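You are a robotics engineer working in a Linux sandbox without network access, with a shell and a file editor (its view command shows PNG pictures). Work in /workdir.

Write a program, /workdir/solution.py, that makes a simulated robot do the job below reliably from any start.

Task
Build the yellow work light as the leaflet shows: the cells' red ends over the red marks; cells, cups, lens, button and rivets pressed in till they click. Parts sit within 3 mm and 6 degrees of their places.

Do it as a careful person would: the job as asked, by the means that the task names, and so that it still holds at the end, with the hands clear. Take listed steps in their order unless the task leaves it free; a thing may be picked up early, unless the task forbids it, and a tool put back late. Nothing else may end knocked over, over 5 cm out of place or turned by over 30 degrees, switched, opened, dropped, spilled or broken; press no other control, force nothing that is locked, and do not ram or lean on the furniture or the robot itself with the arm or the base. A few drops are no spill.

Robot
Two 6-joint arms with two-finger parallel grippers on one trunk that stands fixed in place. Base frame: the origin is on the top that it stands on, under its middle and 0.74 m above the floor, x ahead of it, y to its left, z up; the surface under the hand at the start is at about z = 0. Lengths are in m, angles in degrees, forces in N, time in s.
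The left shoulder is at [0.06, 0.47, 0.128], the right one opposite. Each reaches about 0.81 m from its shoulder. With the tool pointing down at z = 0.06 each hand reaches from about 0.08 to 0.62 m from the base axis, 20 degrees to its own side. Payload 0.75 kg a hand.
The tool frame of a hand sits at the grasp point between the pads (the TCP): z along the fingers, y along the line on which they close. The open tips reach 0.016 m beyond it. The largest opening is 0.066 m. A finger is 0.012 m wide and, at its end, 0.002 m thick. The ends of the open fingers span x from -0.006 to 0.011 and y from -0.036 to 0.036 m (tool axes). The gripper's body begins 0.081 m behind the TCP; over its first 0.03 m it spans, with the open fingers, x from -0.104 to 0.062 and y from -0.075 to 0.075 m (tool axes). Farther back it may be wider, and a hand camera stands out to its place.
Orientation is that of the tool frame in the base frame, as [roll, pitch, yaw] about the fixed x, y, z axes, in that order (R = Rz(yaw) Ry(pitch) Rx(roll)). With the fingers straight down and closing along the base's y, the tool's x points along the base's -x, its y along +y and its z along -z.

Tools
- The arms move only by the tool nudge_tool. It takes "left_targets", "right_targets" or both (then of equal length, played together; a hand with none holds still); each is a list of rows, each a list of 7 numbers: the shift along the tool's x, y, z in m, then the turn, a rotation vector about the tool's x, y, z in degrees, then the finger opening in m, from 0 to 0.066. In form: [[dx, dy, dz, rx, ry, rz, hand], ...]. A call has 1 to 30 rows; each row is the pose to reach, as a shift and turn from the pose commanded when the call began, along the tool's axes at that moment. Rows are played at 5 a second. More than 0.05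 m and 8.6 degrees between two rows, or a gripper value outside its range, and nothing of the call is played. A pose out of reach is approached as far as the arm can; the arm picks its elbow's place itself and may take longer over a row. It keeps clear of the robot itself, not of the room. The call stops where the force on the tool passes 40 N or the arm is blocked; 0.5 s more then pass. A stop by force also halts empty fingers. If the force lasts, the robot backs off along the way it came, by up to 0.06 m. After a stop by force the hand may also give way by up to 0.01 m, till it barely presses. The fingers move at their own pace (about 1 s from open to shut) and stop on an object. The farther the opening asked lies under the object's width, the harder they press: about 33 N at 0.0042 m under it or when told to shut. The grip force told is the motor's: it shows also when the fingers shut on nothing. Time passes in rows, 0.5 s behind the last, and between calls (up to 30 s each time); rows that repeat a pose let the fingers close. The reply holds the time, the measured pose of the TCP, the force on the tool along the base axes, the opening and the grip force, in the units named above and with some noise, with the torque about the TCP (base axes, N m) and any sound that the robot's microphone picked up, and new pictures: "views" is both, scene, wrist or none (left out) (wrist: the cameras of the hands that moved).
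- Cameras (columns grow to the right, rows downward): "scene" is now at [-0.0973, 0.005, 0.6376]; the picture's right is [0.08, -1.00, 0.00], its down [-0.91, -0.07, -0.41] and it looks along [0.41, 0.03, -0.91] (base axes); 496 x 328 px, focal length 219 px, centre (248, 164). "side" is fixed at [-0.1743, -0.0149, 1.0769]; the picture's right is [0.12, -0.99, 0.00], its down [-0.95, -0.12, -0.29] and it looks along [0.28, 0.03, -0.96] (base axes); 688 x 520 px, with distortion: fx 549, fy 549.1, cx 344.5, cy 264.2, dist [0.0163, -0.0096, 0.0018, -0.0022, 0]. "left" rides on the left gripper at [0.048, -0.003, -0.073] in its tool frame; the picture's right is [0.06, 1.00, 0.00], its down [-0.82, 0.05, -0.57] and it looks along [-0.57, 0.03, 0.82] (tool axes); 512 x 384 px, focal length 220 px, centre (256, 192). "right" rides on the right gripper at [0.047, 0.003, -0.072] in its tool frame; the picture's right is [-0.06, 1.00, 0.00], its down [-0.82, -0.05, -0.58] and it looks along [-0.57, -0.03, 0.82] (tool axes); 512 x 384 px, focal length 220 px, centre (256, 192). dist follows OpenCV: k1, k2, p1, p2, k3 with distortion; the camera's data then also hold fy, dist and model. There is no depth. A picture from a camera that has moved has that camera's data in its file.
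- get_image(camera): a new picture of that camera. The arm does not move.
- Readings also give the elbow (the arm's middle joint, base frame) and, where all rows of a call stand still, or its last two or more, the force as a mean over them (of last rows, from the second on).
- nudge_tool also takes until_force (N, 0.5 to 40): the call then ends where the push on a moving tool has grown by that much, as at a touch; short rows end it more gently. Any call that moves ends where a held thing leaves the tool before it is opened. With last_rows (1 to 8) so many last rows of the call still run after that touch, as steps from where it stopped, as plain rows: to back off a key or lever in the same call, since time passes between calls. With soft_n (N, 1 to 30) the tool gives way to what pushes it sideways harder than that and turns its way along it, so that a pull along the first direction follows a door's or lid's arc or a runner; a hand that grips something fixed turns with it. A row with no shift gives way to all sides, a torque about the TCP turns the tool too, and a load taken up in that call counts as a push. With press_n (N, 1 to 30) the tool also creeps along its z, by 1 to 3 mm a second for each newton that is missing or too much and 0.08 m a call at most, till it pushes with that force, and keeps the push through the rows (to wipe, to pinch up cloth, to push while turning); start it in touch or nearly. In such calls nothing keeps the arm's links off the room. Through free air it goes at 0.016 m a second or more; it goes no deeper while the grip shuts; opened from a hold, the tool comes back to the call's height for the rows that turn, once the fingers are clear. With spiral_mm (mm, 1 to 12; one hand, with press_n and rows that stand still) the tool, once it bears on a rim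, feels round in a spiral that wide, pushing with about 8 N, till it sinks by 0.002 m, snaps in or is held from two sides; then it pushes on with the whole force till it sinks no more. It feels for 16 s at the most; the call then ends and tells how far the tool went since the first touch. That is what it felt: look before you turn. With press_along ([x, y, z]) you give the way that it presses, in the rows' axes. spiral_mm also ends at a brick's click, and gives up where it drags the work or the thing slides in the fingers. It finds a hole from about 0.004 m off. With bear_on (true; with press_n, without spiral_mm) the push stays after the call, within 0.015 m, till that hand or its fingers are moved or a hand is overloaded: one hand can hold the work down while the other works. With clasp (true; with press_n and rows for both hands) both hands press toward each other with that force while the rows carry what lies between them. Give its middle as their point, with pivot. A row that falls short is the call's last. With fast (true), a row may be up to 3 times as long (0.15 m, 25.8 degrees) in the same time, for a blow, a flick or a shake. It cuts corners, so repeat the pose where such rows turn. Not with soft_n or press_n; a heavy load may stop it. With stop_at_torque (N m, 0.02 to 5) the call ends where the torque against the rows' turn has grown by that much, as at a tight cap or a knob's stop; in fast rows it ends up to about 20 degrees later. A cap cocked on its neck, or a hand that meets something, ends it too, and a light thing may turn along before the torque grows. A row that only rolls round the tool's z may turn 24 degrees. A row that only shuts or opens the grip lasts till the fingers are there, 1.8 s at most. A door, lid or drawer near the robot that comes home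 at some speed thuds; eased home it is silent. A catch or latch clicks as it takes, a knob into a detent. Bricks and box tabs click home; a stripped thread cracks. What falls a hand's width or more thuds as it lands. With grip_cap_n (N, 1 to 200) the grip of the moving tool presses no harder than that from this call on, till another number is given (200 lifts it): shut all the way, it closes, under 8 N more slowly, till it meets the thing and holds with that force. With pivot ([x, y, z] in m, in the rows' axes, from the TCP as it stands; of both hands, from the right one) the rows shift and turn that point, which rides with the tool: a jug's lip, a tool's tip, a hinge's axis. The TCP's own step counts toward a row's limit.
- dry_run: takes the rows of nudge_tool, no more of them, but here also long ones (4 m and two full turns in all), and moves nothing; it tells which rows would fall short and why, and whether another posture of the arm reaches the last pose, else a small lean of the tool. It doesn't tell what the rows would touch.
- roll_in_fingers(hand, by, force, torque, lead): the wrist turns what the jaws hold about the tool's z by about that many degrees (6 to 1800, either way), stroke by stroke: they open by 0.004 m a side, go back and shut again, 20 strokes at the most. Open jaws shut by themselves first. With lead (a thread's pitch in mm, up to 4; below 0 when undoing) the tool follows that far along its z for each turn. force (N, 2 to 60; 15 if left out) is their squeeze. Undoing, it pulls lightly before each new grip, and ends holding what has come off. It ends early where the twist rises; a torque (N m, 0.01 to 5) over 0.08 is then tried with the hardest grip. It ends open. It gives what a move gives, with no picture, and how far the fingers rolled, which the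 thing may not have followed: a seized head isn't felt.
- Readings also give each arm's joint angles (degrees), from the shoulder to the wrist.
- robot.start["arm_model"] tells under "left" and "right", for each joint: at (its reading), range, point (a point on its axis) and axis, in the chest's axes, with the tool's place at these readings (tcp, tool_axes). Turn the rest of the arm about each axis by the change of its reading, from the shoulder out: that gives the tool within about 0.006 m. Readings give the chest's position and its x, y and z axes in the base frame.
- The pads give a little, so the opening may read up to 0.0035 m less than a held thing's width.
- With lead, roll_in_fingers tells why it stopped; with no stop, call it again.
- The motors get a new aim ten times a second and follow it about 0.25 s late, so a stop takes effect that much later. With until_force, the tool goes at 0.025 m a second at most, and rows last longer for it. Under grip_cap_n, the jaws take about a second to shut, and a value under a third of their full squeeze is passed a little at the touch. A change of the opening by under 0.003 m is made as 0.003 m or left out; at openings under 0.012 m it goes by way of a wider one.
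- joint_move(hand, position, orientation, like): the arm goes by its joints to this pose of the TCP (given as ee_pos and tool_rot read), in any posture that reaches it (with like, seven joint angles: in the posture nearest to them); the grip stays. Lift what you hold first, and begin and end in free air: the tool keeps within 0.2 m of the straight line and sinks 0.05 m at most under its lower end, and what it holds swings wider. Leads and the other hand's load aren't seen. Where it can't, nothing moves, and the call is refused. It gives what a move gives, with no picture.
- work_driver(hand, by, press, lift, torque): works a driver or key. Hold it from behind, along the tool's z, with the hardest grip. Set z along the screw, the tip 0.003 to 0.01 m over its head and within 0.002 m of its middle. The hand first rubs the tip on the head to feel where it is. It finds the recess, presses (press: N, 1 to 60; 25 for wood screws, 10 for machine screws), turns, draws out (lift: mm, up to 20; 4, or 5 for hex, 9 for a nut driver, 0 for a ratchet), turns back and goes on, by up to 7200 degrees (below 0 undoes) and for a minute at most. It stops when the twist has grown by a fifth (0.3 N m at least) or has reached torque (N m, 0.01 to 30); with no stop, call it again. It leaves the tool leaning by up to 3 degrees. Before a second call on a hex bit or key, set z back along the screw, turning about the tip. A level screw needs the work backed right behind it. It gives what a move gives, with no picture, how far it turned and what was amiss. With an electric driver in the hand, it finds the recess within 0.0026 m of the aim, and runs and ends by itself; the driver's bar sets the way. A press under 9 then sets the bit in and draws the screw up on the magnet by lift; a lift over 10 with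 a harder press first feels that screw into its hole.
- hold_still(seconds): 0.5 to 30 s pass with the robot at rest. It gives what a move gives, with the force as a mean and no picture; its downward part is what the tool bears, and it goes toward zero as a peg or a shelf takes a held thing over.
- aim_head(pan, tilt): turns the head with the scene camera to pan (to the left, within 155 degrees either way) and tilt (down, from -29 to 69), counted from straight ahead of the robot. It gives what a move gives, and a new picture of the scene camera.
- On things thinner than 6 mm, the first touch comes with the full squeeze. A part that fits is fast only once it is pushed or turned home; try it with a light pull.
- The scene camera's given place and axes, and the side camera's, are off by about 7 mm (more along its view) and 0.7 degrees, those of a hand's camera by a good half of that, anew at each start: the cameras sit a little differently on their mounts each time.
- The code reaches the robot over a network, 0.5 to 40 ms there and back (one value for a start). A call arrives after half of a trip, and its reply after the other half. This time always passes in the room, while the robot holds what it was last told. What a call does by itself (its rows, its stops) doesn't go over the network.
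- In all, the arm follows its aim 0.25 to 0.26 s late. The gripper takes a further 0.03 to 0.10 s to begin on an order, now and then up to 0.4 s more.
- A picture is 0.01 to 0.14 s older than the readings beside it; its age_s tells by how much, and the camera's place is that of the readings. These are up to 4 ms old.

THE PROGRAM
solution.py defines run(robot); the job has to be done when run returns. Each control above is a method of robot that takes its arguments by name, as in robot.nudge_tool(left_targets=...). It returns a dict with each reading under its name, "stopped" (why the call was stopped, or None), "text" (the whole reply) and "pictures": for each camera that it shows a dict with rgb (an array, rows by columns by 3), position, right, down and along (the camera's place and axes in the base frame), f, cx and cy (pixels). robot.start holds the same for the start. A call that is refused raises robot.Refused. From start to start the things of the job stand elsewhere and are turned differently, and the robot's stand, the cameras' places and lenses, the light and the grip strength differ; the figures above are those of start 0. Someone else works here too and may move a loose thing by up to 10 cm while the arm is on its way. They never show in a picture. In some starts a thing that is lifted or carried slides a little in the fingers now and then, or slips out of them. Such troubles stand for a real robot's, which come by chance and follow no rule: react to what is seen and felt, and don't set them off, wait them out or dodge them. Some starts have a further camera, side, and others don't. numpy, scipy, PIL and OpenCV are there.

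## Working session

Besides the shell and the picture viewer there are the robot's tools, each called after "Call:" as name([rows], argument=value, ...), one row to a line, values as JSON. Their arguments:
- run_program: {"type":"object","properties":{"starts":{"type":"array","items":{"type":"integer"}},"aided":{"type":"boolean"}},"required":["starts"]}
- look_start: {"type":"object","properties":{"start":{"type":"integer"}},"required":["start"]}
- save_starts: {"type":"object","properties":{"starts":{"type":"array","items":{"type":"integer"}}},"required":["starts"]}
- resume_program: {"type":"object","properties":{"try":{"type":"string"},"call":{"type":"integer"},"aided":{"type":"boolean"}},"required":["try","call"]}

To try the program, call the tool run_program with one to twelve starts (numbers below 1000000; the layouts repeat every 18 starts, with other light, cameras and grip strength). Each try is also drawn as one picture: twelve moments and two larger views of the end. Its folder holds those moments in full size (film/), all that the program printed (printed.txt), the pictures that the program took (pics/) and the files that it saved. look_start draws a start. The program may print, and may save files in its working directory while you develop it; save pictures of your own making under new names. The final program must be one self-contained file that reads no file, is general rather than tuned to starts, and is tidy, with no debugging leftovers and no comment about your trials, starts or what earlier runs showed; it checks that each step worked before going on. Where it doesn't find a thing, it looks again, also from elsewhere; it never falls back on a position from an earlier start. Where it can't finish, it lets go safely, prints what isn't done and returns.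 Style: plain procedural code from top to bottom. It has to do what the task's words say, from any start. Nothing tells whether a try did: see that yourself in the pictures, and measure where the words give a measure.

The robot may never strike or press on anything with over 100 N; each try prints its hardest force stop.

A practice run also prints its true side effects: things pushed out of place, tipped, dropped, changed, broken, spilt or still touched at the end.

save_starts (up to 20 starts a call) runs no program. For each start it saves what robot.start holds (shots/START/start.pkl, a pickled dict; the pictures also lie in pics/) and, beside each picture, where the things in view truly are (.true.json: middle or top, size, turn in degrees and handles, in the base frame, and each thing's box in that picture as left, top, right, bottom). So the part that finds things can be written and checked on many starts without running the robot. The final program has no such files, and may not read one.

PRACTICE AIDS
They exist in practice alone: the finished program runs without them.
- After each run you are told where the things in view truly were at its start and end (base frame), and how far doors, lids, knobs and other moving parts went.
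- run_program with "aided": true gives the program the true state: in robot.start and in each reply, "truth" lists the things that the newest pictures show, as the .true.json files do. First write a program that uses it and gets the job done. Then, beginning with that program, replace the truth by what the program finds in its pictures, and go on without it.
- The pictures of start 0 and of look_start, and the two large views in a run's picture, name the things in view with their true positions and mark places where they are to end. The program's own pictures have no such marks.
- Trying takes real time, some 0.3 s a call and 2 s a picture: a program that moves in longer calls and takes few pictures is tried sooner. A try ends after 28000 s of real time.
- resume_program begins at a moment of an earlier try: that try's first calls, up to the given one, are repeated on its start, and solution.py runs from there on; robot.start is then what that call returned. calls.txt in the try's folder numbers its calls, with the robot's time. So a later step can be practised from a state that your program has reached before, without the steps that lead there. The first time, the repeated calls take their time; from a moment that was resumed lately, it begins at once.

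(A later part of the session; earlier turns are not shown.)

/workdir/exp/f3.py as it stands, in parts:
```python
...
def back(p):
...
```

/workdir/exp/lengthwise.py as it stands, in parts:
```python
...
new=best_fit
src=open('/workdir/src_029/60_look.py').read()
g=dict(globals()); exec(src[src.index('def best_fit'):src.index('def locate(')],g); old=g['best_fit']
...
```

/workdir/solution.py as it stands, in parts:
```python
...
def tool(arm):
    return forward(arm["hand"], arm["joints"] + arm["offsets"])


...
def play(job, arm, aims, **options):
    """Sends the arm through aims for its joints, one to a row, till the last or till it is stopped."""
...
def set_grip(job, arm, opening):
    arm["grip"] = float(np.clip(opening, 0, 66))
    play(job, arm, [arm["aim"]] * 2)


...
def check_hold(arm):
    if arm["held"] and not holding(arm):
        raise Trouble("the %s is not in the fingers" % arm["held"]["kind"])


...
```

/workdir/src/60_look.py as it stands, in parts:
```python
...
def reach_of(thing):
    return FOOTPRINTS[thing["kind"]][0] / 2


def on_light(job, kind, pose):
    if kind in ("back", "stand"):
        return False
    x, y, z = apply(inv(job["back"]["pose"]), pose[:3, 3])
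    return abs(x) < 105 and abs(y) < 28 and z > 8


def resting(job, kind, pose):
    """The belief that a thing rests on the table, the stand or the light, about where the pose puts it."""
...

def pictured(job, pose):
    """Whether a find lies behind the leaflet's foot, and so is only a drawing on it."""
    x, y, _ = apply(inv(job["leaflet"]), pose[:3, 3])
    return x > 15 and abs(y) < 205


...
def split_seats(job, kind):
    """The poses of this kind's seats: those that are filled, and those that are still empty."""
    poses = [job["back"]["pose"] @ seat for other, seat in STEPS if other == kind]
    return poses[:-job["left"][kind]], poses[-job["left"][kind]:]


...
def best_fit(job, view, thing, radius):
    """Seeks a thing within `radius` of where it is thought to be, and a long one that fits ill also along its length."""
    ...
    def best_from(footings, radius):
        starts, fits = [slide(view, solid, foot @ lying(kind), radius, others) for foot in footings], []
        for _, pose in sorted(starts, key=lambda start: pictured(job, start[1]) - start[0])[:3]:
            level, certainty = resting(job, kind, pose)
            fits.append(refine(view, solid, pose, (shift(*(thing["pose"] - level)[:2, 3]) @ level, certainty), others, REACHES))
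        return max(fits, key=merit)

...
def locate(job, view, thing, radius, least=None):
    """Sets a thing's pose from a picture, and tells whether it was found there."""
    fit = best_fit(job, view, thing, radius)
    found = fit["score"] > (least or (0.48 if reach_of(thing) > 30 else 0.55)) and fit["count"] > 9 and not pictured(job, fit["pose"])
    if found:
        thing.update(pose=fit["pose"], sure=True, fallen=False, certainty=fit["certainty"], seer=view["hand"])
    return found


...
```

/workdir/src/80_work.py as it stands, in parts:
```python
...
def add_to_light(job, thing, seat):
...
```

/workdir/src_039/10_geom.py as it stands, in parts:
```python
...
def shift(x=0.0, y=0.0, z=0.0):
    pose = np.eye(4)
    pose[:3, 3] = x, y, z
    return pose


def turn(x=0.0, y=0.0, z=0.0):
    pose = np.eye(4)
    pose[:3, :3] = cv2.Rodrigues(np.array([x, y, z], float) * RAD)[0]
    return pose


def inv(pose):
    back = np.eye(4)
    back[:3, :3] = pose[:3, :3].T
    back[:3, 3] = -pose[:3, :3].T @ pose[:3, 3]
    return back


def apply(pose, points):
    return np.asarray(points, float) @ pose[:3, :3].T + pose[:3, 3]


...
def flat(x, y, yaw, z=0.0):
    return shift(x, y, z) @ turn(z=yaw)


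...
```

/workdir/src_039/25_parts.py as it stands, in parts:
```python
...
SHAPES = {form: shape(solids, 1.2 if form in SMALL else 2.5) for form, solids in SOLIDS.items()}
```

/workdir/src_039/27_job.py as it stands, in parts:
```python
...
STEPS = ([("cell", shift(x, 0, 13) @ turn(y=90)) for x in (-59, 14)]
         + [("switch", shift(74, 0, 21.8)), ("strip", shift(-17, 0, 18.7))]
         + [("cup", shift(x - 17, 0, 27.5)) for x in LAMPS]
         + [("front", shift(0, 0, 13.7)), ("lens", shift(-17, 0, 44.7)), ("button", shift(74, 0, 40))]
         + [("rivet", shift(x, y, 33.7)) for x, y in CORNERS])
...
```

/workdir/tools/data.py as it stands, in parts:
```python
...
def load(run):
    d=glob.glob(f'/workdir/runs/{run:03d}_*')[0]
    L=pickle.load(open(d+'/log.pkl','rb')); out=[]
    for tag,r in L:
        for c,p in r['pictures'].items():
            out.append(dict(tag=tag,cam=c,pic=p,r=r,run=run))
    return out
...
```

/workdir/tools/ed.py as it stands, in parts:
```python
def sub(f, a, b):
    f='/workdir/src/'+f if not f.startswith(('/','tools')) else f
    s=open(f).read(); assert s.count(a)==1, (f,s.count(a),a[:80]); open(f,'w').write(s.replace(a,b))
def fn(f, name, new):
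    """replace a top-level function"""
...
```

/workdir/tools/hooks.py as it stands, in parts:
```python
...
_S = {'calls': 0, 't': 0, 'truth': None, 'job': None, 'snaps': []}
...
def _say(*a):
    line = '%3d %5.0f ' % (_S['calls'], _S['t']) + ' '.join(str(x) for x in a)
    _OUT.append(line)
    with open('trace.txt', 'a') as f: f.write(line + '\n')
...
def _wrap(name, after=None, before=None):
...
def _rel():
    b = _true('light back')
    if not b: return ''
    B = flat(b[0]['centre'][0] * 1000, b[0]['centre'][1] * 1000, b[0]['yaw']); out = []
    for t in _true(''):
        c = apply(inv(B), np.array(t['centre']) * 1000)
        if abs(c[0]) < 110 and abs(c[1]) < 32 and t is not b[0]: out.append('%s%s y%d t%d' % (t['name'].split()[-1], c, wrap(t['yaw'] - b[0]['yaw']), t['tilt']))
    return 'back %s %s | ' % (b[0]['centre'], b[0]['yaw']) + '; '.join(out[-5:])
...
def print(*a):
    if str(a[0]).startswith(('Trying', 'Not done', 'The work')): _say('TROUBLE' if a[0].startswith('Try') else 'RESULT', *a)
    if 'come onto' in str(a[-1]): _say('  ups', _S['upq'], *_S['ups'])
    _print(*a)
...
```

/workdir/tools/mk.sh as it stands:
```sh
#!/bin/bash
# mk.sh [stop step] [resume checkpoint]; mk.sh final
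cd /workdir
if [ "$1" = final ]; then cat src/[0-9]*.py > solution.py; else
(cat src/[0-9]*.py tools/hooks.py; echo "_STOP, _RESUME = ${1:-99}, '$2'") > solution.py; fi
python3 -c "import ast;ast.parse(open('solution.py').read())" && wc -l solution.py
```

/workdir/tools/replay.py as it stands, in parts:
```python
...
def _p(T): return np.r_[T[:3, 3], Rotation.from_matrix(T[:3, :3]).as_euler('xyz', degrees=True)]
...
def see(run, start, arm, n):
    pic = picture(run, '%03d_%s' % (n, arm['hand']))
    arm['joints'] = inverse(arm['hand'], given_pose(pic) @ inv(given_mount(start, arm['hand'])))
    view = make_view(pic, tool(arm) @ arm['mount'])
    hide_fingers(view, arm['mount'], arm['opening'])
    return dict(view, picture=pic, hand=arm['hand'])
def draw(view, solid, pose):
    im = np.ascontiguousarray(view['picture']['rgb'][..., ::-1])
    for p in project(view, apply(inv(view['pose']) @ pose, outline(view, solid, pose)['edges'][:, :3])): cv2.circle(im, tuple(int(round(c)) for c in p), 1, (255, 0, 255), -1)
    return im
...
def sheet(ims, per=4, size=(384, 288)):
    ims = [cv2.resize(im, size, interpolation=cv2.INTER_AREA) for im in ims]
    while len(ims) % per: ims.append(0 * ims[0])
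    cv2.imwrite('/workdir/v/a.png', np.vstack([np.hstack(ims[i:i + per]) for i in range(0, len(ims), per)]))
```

View /workdir/v/a.png

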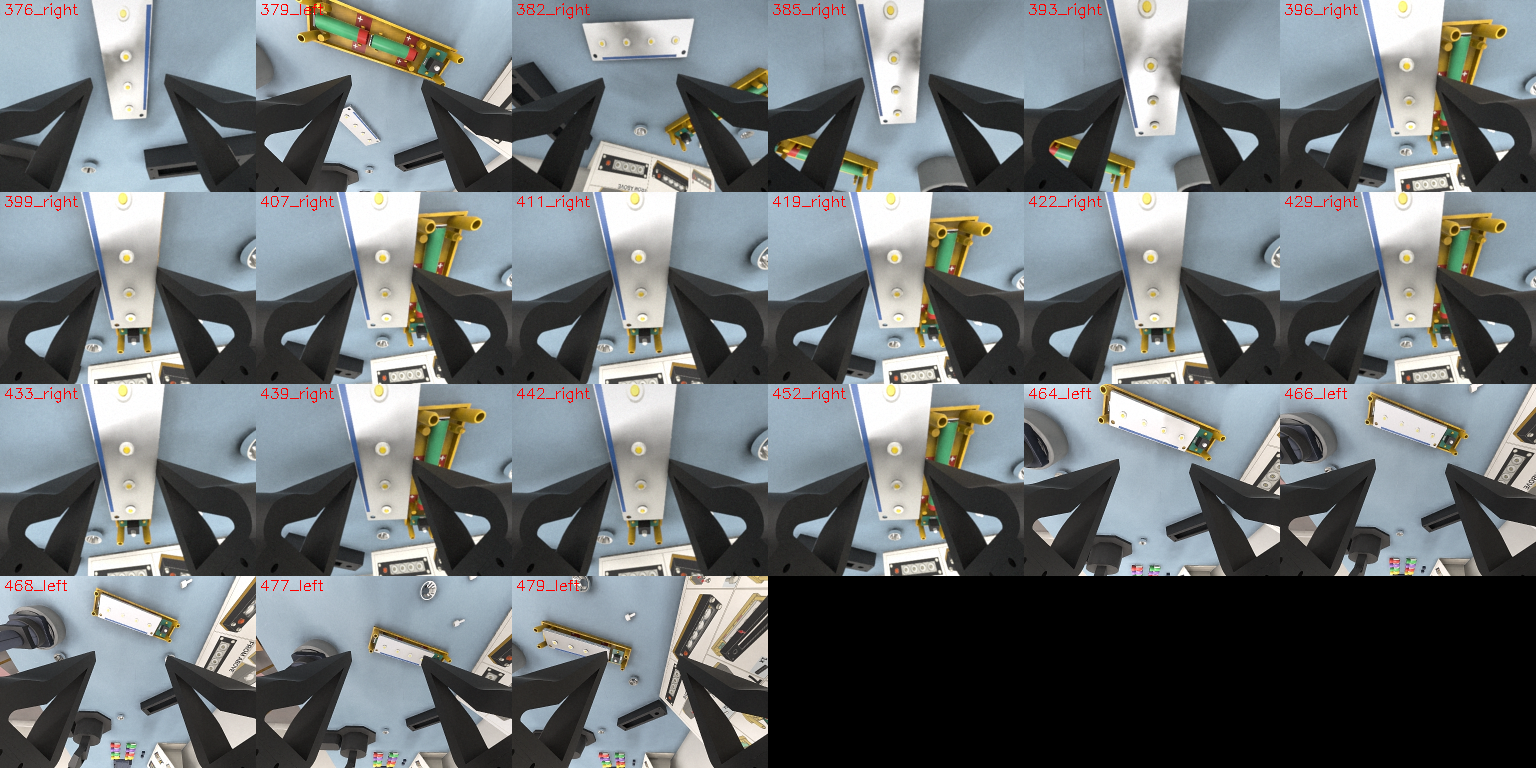

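```bash
cd /workdir && cat > exp/r8113b.py <<'EOF'
exec(open('/workdir/tools/replay.py').read())
import time
run, start = '039_start8113', 8113
job = pickle.load(open('/workdir/exp/j8113.pkl', 'rb')); arms, back = job['arms'], job['back']
for arm in arms.values(): arm['tried'] = []
for kind, seat in STEPS[:3]: add_to_light(job, {'kind': kind, 'pose': back['pose'] @ seat, 'sure': True}, seat)
ims = []
def tryit(hand, n, thing, r):
    v = see(run, start, arms[hand], n); t = time.time()
    f = best_fit(job, v, thing, r); ok = locate(job, v, thing, r)
    print(n, r, ok, 's%.2f n%.0f' % (f['score'], f['count']), _p(f['pose']), 'rel', _p(inv(back['pose']) @ f['pose']), '%.1fs' % ((time.time() - t) / 2))
    ims.append(draw(v, SHAPES['strip'], f['pose']))
    return ok
v = see(run, start, arms['right'], 274)
strip = {'kind': 'strip', 'pose': flat(*apply(v['pose'], (0, -60, 170))[:2], 0), 'sure': False}; job['things'].append(strip)
tryit('right', 274, strip, 110); good = strip['pose']
for n in (274, 382):
    for flip in (0, 180):
        strip.update(pose=good @ turn(z=flip), sure=True); tryit('right', n, strip, 28)
for off in ((0, 0, 60, 180), (0, 60, 60, 180), (30, -60, 60, 180), (-20, 40, 60, 0)):
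    strip.update(pose=resting(job, 'strip', back['pose'] @ shift(-17 + off[0], off[1], off[2]) @ turn(z=off[3]))[0], sure=False, fallen=True)
    print('from', off)
    for n, r in ((464, 28), (466, 50), (468, 110)):
        if tryit('left', n, strip, r): break
sheet(ims[-8:])
EOF
python3 exp/r8113b.py
```

```text
274 110 True s0.96 n282 [ 187.5 -162.9   -0.3    0.1   -0.1  -60.6] rel [   2.4 -207.4   -0.3    0.1   -0.1  -45.4] 6.1s
274 28 True s0.96 n282 [ 187.5 -162.9   -0.3    0.1   -0.1  -60.6] rel [   2.4 -207.4   -0.3    0.1   -0.1  -45.4] 0.1s
274 28 True s0.96 n282 [ 187.5 -162.9   -0.3    0.1   -0.1  -60.6] rel [   2.4 -207.4   -0.3    0.1   -0.1  -45.4] 0.1s
382 28 True s0.96 n281 [ 188.2 -161.6   -0.3    0.1   -0.1  -61. ] rel [   2.7 -206.    -0.3    0.1   -0.1  -45.8] 0.2s
382 28 True s0.96 n281 [ 188.2 -161.6   -0.3    0.1   -0.1  -61. ] rel [   2.7 -206.    -0.3    0.1   -0.1  -45.8] 0.2s
from (0, 0, 60, 180)
464 28 True s0.73 n208 [223.1  39.7  24.1  -2.8  -0.3 164.8] rel [-16.4  -2.5  24.1  -2.8  -0.3 180. ] 0.3s
from (0, 60, 60, 180)
464 28 False s0.03 n2 [241.1  90.2   0.    0.   -0.  -15.9] rel [-12.3  50.9   0.    0.   -0.   -0.7] 0.3s
466 50 True s0.79 n212 [223.9  40.1  24.5  -3.7   0.3 164.8] rel [ -15.7   -2.    24.5   -3.7    0.3 -180. ] 0.5s
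from (30, -60, 60, 180)
464 28 False s0.13 n17 [256.    3.1  -0.    0.    0.  164.8] rel [ 24.9 -29.2  -0.    0.    0.  180. ] 0.3s
466 50 True s0.51 n62 [256.9  29.5  -0.    0.   -0.  164.8] rel [ 18.9  -3.5  -0.    0.   -0.  180. ] 0.5s
from (-20, 40, 60, 0)
464 28 False s0.03 n3 [201.7  95.3   0.   -0.   -0.  -11.9] rel [-51.7  45.4   0.   -0.   -0.    3.3] 0.3s
466 50 True s0.82 n207 [223.4  39.6  21.4  -1.1  -0.3 164.7] rel [-16.1  -2.6  21.4  -1.1  -0.3 180. ] 0.5s
```

View /workdir/v/a.png

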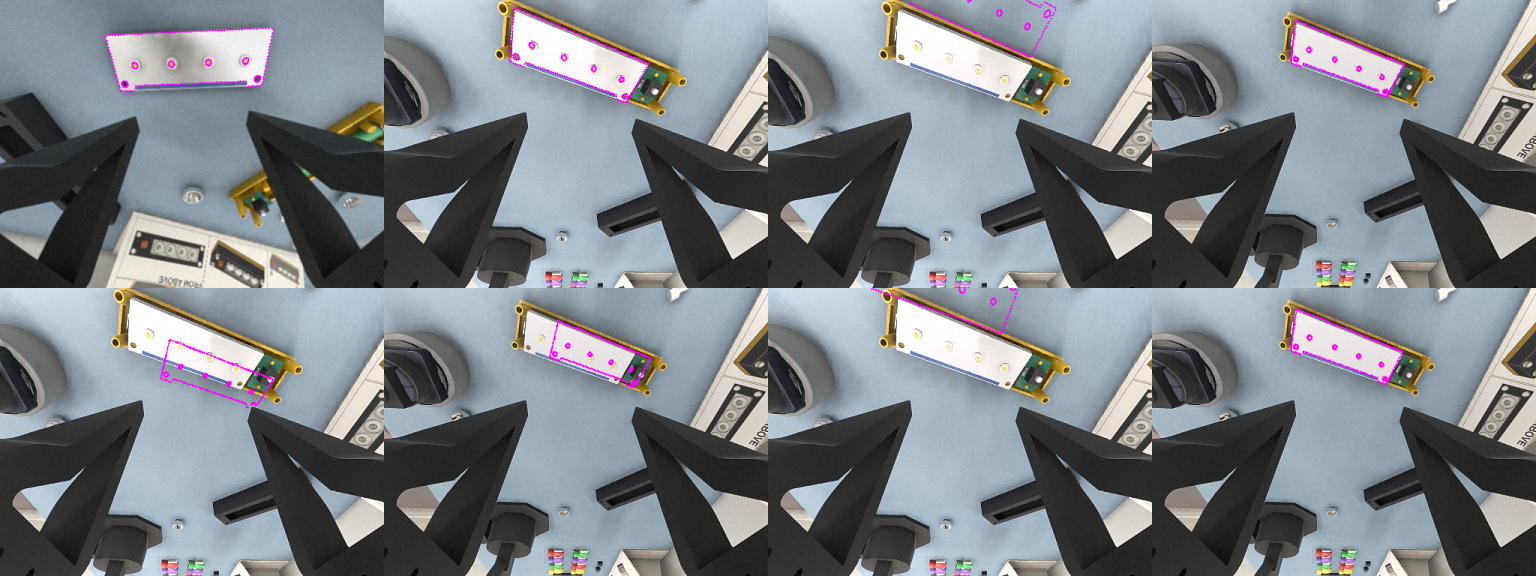

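```bash
cd /workdir && grep -n "pictured" src/*.py && python3 - <<'EOF'
exec(open('/workdir/tools/ed.py').read())
fn('60_look.py', 'on_light', '''def within_light(job, kind, pose):
    return kind not in ("back", "stand") and all(abs(apply(inv(job["back"]["pose"]), pose[:3, 3])[:2]) < (105, 28))


def on_light(job, kind, pose):
    return within_light(job, kind, pose) and apply(inv(job["back"]["pose"]), pose[:3, 3])[2] > 8
''')
fn('60_look.py', 'pictured', '''def impossible(job, kind, pose):
    """Whether a find lies under the light, or behind the leaflet's foot and so is only a drawing on it."""
    x, y, _ = apply(inv(job["leaflet"]), pose[:3, 3])
    return x > 15 and abs(y) < 205 or within_light(job, kind, pose) and not on_light(job, kind, pose)
''')
sub('60_look.py', 'pictured(job, start[1])', 'impossible(job, kind, start[1])')
sub('60_look.py', '''    found = fit["score"] > (least or (0.48 if reach_of(thing) > 30 else 0.55)) and fit["count"] > 9 and not pictured(job, fit["pose"])
''', '''    fits = fit["score"] > (least or (0.48 if reach_of(thing) > 30 else 0.55)) and fit["count"] > 9
    found = fits and not impossible(job, thing["kind"], fit["pose"])
''')
sub('60_look.py', '''    return poses[:-job["left"][kind]], poses[-job["left"][kind]:]
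''', '''    filled = len(poses) - job["left"][kind]
    return poses[:filled], poses[filled:]
''')
EOF
sed -n 36,50p src/60_look.py; python3 exp/r8113b.py; cat src/70_plan.py
```

```text
src/60_look.py:70:def pictured(job, pose):
src/60_look.py:112:        for _, pose in sorted(starts, key=lambda start: pictured(job, start[1]) - start[0])[:3]:
src/60_look.py:129:    found = fit["score"] > (least or (0.48 if reach_of(thing) > 30 else 0.55)) and fit["count"] > 9 and not pictured(job, fit["pose"])
    return FOOTPRINTS[thing["kind"]][0] / 2


def within_light(job, kind, pose):
    return kind not in ("back", "stand") and all(abs(apply(inv(job["back"]["pose"]), pose[:3, 3])[:2]) < (105, 28))


def on_light(job, kind, pose):
    return within_light(job, kind, pose) and apply(inv(job["back"]["pose"]), pose[:3, 3])[2] > 8


def resting(job, kind, pose):
    """The belief that a thing rests on the table, the stand or the light, about where the pose puts it."""
    if on_light(job, kind, pose):
        return belief(pose, (6, 6, 3, 3, 3, 5 if len(SHAPES[kind]["boxes"]) else 0.1), pose)
274 110 True s0.96 n282 [ 187.5 -162.9   -0.3    0.1   -0.1  -60.6] rel [   2.4 -207.4   -0.3    0.1   -0.1  -45.4] 6.1s
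274 28 True s0.96 n282 [ 187.5 -162.9   -0.3    0.1   -0.1  -60.6] rel [   2.4 -207.4   -0.3    0.1   -0.1  -45.4] 0.1s
274 28 True s0.96 n282 [ 187.5 -162.9   -0.3    0.1   -0.1  -60.6] rel [   2.4 -207.4   -0.3    0.1   -0.1  -45.4] 0.1s
382 28 True s0.96 n281 [ 188.2 -161.6   -0.3    0.1   -0.1  -61. ] rel [   2.7 -206.    -0.3    0.1   -0.1  -45.8] 0.2s
382 28 True s0.96 n281 [ 188.2 -161.6   -0.3    0.1   -0.1  -61. ] rel [   2.7 -206.    -0.3    0.1   -0.1  -45.8] 0.1s
from (0, 0, 60, 180)
464 28 True s0.73 n208 [223.1  39.7  24.1  -2.8  -0.3 164.8] rel [-16.4  -2.5  24.1  -2.8  -0.3 180. ] 0.3s
from (0, 60, 60, 180)
464 28 False s0.03 n2 [241.1  90.2   0.    0.   -0.  -15.9] rel [-12.3  50.9   0.    0.   -0.   -0.7] 0.3s
466 50 True s0.79 n212 [223.9  40.1  24.5  -3.7   0.3 164.8] rel [ -15.7   -2.    24.5   -3.7    0.3 -180. ] 0.5s
from (30, -60, 60, 180)
464 28 False s0.08 n17 [254.3 -23.7   0.    0.   -0.  165.7] rel [  30.3  -55.5    0.     0.    -0.  -179.1] 0.3s
466 50 True s0.77 n199 [224.   39.   22.9   2.1   0.6 164.8] rel [ -15.4   -3.    22.9    2.1    0.6 -180. ] 0.5s
from (-20, 40, 60, 0)
464 28 False s0.03 n3 [201.7  95.3   0.   -0.   -0.  -11.9] rel [-51.7  45.4   0.   -0.   -0.    3.3] 0.3s
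466 50 True s0.82 n207 [223.4  39.6  21.4  -1.1  -0.3 164.7] rel [-16.1  -2.6  21.4  -1.1  -0.3 180. ] 0.5s


# ---------------------------------------------------------------------------------------------
# Choosing grips and places
# ---------------------------------------------------------------------------------------------

# A part that cannot be taken to its seat at a lower cost is first laid down elsewhere. While no
# grip at all is found, the job's "daring" raises this limit and lets the fingers come nearer to things.
DEAREST = 18


def grasps(kind, clumsy):
    """The tool's poses in a part's axes that grip it, each with its cost and the part's width there.

    The clumsy ones serve only for laying it aside.
    """
    grip, leans = GRIPS[kind], (0, 10, -10, 20, -20, 30, -30) + (39, -39, 45) * (kind == "rivet")
    ways = [(0, grip["width"], np.eye(4), 0)]
    if kind == "rivet" or kind == "cell" and clumsy:
        ways += [(4.8 if kind == "rivet" else DEAREST, grip["width"], np.eye(4), 12 * side) for side in SIDES]
    if kind == "rivet" and clumsy:
        ways += [(DEAREST, 23, shift(7) @ turn(z=90), 0)]
    for (cost, width, way, roll), lean, along, spin in product(ways, leans, grip["alongs"], range(0, 360, grip["spin"])):
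        sine, depth = np.sin(lean * RAD), grip["contact"] - grip["low"] - abs(roll) * (width + 10) / 160
        tip = shift(along + depth * sine, 0, grip["contact"]) @ turn(x=roll) @ shift(z=5 * abs(sine) - depth)
        yield (cost + abs(lean) / 8 + abs(along - grip["alongs"][0]) / 15, width,
               inv(lying(kind)) @ way @ turn(z=spin) @ tip @ turn(y=180 - lean) @ inv(TIP))


def pose_cost(arm, pose, opening, around, headroom, overlap=1):
    """How ill a pose suits an arm: infinite if it is out of reach, or the fingers overlap something by more than allowed."""
    if not suits(arm, pose, 4) or not suits(arm, raised(pose, headroom), 1):
        return np.inf
    q, points = joints_for(arm, pose), apply(pose, hand_points(opening))
    body = min(clearance(around, points[:len(BODY)], 7), points[:len(BODY), 2].min() - 3)
    gap = clearance(around, points[len(BODY):], body) if body > -1 else -np.inf
    repeats = sum(np.linalg.norm((pose - tried)[:3] * (50, 50, 50, 1)) < 25 for tried in arm["tried"])
    awkward = max(0, 48 - q[2]) / 8 + max(0, 30 - q[4]) / 8 + abs(q[5]) / 200
    return (7 - gap) ** 2 / 5 + 10 * (gap < -1) + awkward + 1.5 * repeats if gap > -overlap else np.inf


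def can_press(arm, pose, opening):
    """Whether the aims for a hard press at a pose stay as far from the mast as the robot demands."""
    q = joints_for(arm, pose)
    aim = forward(arm["hand"], q + lead(q, DOWNWARD) + 33 * yielding(arm, q))
    return clearance(ROBOT[:1], apply(aim, hand_points(opening)), 6) >= 6


def admitted(job, arm, pose, opening):
    """Whether the robot, which keeps clear of itself, lets a hand come to a pose beside its own arm's base."""
    inward = (SHOULDERS[arm["hand"]] - pose[:3, 3]) * (1, 1, 0)
    rows = rows_for(dict(arm, grip=opening), [joints_for(arm, shift(*3 * unit(inward)) @ pose)])
    return np.linalg.norm(inward) > 220 or "no clear posture" not in job["robot"].dry_run(**rows)["text"]


def plan(job, thing, pose, targets, limit=np.inf):
    """The best arm, grasp, opening and target for bringing a part from a pose to one of the targets, or None."""
    around, pressed, best = obstacles(job, thing), thing["kind"] in ("cell", "cup", "lens", "button"), None
    ways, overlap, limit = list(grasps(thing["kind"], limit == np.inf)), 5 + job["daring"], limit + job["daring"]
    for arm in (arm for arm in job["arms"].values() if arm["known"]):
        for cost, width, grasp in ways:
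            if cost >= limit:
                continue
            extra, opening = min((pose_cost(arm, pose @ grasp, width + room, around, 70, overlap) + (11 - room) / 4,
                                  min(width + room, 66)) for room in (11, 6, 4))
            for target in targets if cost + extra < limit and admitted(job, arm, pose @ grasp, opening) else ():
                camera = apply(target @ grasp, (60, 0, 0)) - job["back"]["pose"][:3, 3]
                total = cost + extra + min(np.linalg.norm(camera[:2]), 160) / 80 + 5 * ((target @ grasp)[2, 0] < -0.6)
                total += pose_cost(arm, target @ grasp, width + 6, around, 45) if total < limit else 0
                if total < limit and (not pressed or can_press(arm, target @ grasp, width)):
                    limit = total
                    best = {"cost": total, "arm": arm, "grasp": grasp, "width": width, "opening": opening, "target": target}
    return best


def seats(job, kind, seat):
    """The equal poses at which the fingers can leave a part in its seat."""
    above = job["back"]["pose"] @ raised(seat, FITS[kind]["release"])
    return [above @ turn(z=spin) for spin in range(0, 360, FITS[kind]["spin"])]


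def spines(places, length):
    """Points along the middle of a footprint, for rows of x, y and heading."""
    along = np.linspace(-length / 2, length / 2, int(length / 25) + 2)
    x, y, yaw = places.T[..., None]
    return np.dstack([x + along * np.cos(yaw * RAD), y + along * np.sin(yaw * RAD), 4 + 0 * x * along])


def from_shoulder(hand, points):
    return np.linalg.norm(points[..., :2] - SHOULDERS[hand][:2], axis=-1)


def grid(xs, ys, yaws):
    return np.stack(np.meshgrid(xs, ys, yaws), axis=-1).reshape(-1, 3).astype(float)


def choose_site(job):
    """Where to build the light so that the fewest parts have to be handled twice, and what lies in the way there."""
    back = job["back"]
    places = np.vstack([np.r_[back["pose"][:2, 3], heading(back["pose"][:, 0])],
                        grid(range(154, 400, 12), range(-156, 157, 12), range(0, 180, 15))])
    middle, ends = spines(places, 170), spines(places, 192)[:, (0, -1)]
    far = {hand: from_shoulder(hand, ends).max(axis=1) for hand in SHOULDERS}
    cost = 1.2 * (np.arange(len(places)) > 0) + np.maximum(np.minimum(*far.values()) - 480, 0) / 100
    cost += 100 * (np.maximum(*far.values()) > 690) + 100 * (np.minimum(*far.values()) > 560)
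    cost[1:] += 100 * (from_shoulder(nearer_arm(job, back)["hand"], places[1:]) > 545)
    fixed = obstacles(job, *job["things"])
    for obstacle, room in zip(fixed, (110, 80, 80, 75, 60, 60)):
        cost += np.maximum(room - ground_gaps(obstacle, middle).min(axis=1), 0) / 5
    gaps = []
    for thing in (thing for thing in job["things"] if thing is not back):
        gap = ground_gaps((shape_of(thing), inv(thing["pose"]), 0), middle).min(axis=1) - 30
        gap[0] = 99
        gaps.append((thing, gap))
        cost += (100 if thing["kind"] == "stand" else 1.1) * (gap < 14) + 0.3 * ramp(-gap, -30, -14)
        if thing["kind"] != "stand":
            cost += np.min([np.maximum(ramp(far[hand], 552, 580), ramp(from_shoulder(hand, thing["pose"][:3, 3]), 560, 600))
                            for hand in SHOULDERS], axis=0)
    best = cost.argmin()
    return flat(*places[best]), sorted(((gap[best], thing) for thing, gap in gaps if gap[best] < 40), key=lambda pair: pair[0])


def free_spots(job, thing, site):
    """Poses on the bare table, clear of the site, that suit a part which is to go there."""
    kind = thing["kind"]
    length, width = FOOTPRINTS[kind][:2]
    places = grid(range(110, 440, 20), range(-400, 401, 20), (0,) if kind in ROUND else range(0, 360, 30))
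    middle = spines(places, length - width)
    around = obstacles(job, thing) + [(SHAPES["back"], inv(site), 10)]
    gap = np.min([ground_gaps(obstacle, middle).min(axis=1) - obstacle[2] for obstacle in around], axis=0) - width / 2
    near = min(SHOULDERS, key=lambda hand: from_shoulder(hand, site[:3, 3]))
    serving = [hand for hand in SHOULDERS if hand == near or from_shoulder(hand, spines(np.array(
        [np.r_[site[:2, 3], heading(site[:, 0])]]), 192)).max() < 560]
    reach = np.min([from_shoulder(hand, places) for hand in serving], axis=0)
    fetch = from_shoulder(nearer_arm(job, thing)["hand"], places)
    cost = (np.maximum(50 - gap, 0) / 10 + np.maximum(abs(reach - 400) - 90, 0) / 15 + np.maximum(fetch - 520, 0) / 15
            + np.linalg.norm(places[:, :2] - footing(thing)[:2, 3], axis=1) / 150)
    while True:
        best = np.where(gap > 12, cost, np.inf).argmin()
        if gap[best] <= 12:
            return
        here = np.linalg.norm(places[:, :2] - places[best, :2], axis=1)
        yield [flat(*place) @ lying(kind) for place in places[(here < 1) & (gap > max(12, min(gap[best], 50) - 10))]]
        gap[here < 45] = 0


def plan_aside(job, thing, site, then=None):
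    """A plan for laying a part on a free spot, from which it can go to one of the poses `then`, or None."""
    for spots in islice(free_spots(job, thing, site), 10):
        if then:
            onward = [(choice["cost"], spot) for spot in spots if (choice := plan(job, thing, spot, then, DEAREST - 2))]
            spots = [spot for cost, spot in onward if cost < min(cost for cost, _ in onward) + 1.5]
        elif thing["kind"] not in ROUND:
            spots = sorted(spots, key=lambda spot: np.linalg.norm(step_between(thing["pose"], spot)[3:]))[:5]
        spots = [spot @ turn(z=spin) for spot in spots for spin in (range(0, 360, 45) if thing["kind"] in ROUND else (0,))]
        if spots and (choice := plan(job, thing, thing["pose"], spots)):
            return choice
    return None
```

```bash
cd /workdir && cat > tools/fault_drop.py <<'EOF'
_rng = np.random.default_rng()
_DROP = {'kinds': ['strip', 'front', 'lens'], 'at': None}
def _arm_drop(r, b, job, thing, choice):
    if thing['kind'] in _DROP['kinds']:
        _DROP['at'] = _S['t'] + _rng.uniform(2, 10)
_wrap('pick', _arm_drop)
_free_move = free_move
def free_move(job, arm, aims):
    if _DROP['at'] and arm['held'] and arm['held']['kind'] in _DROP['kinds'] and _S['t'] + 0.2 * len(aims) > _DROP['at']:
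        n = max(1, int((_DROP['at'] - _S['t']) / 0.2))
        play(job, arm, aims[:n])
        _DROP['kinds'].remove(arm['held']['kind']); _DROP['at'] = None
        _say('DROP', arm['held']['kind'], 'rel', _p(inv(job['back']['pose']) @ tool(arm) @ arm['hold']))
        set_grip(job, arm, arm['width'] + 7); play(job, arm, [arm['aim']] * 2); set_grip(job, arm, 0); play(job, arm, [arm['aim']] * 3, views='wrist')
        _say('DROPPED', _rel())
        check_hold(arm)
        _say('DROP stayed'); aims = aims[n:] or aims[-1:]
    return _free_move(job, arm, aims)
EOF
tools/mk.sh 11 && cat tools/fault_drop.py >> solution.py && python3 -c "import ast;ast.parse(open('solution.py').read())"; cat tools/tri.sh
```

```text
2228 solution.py
#!/bin/bash
# tri.sh RUN : troubles of a batch
for d in /workdir/runs/$(printf %03d $1)_start*; do echo "== ${d##*_}"; grep -E "TROUBLE|TEXT|CRASH|inspect.*False|level False|Not done" $d/trace.txt | grep -v -E "heard: snap|since the first touch" | cut -c1-150; done
```

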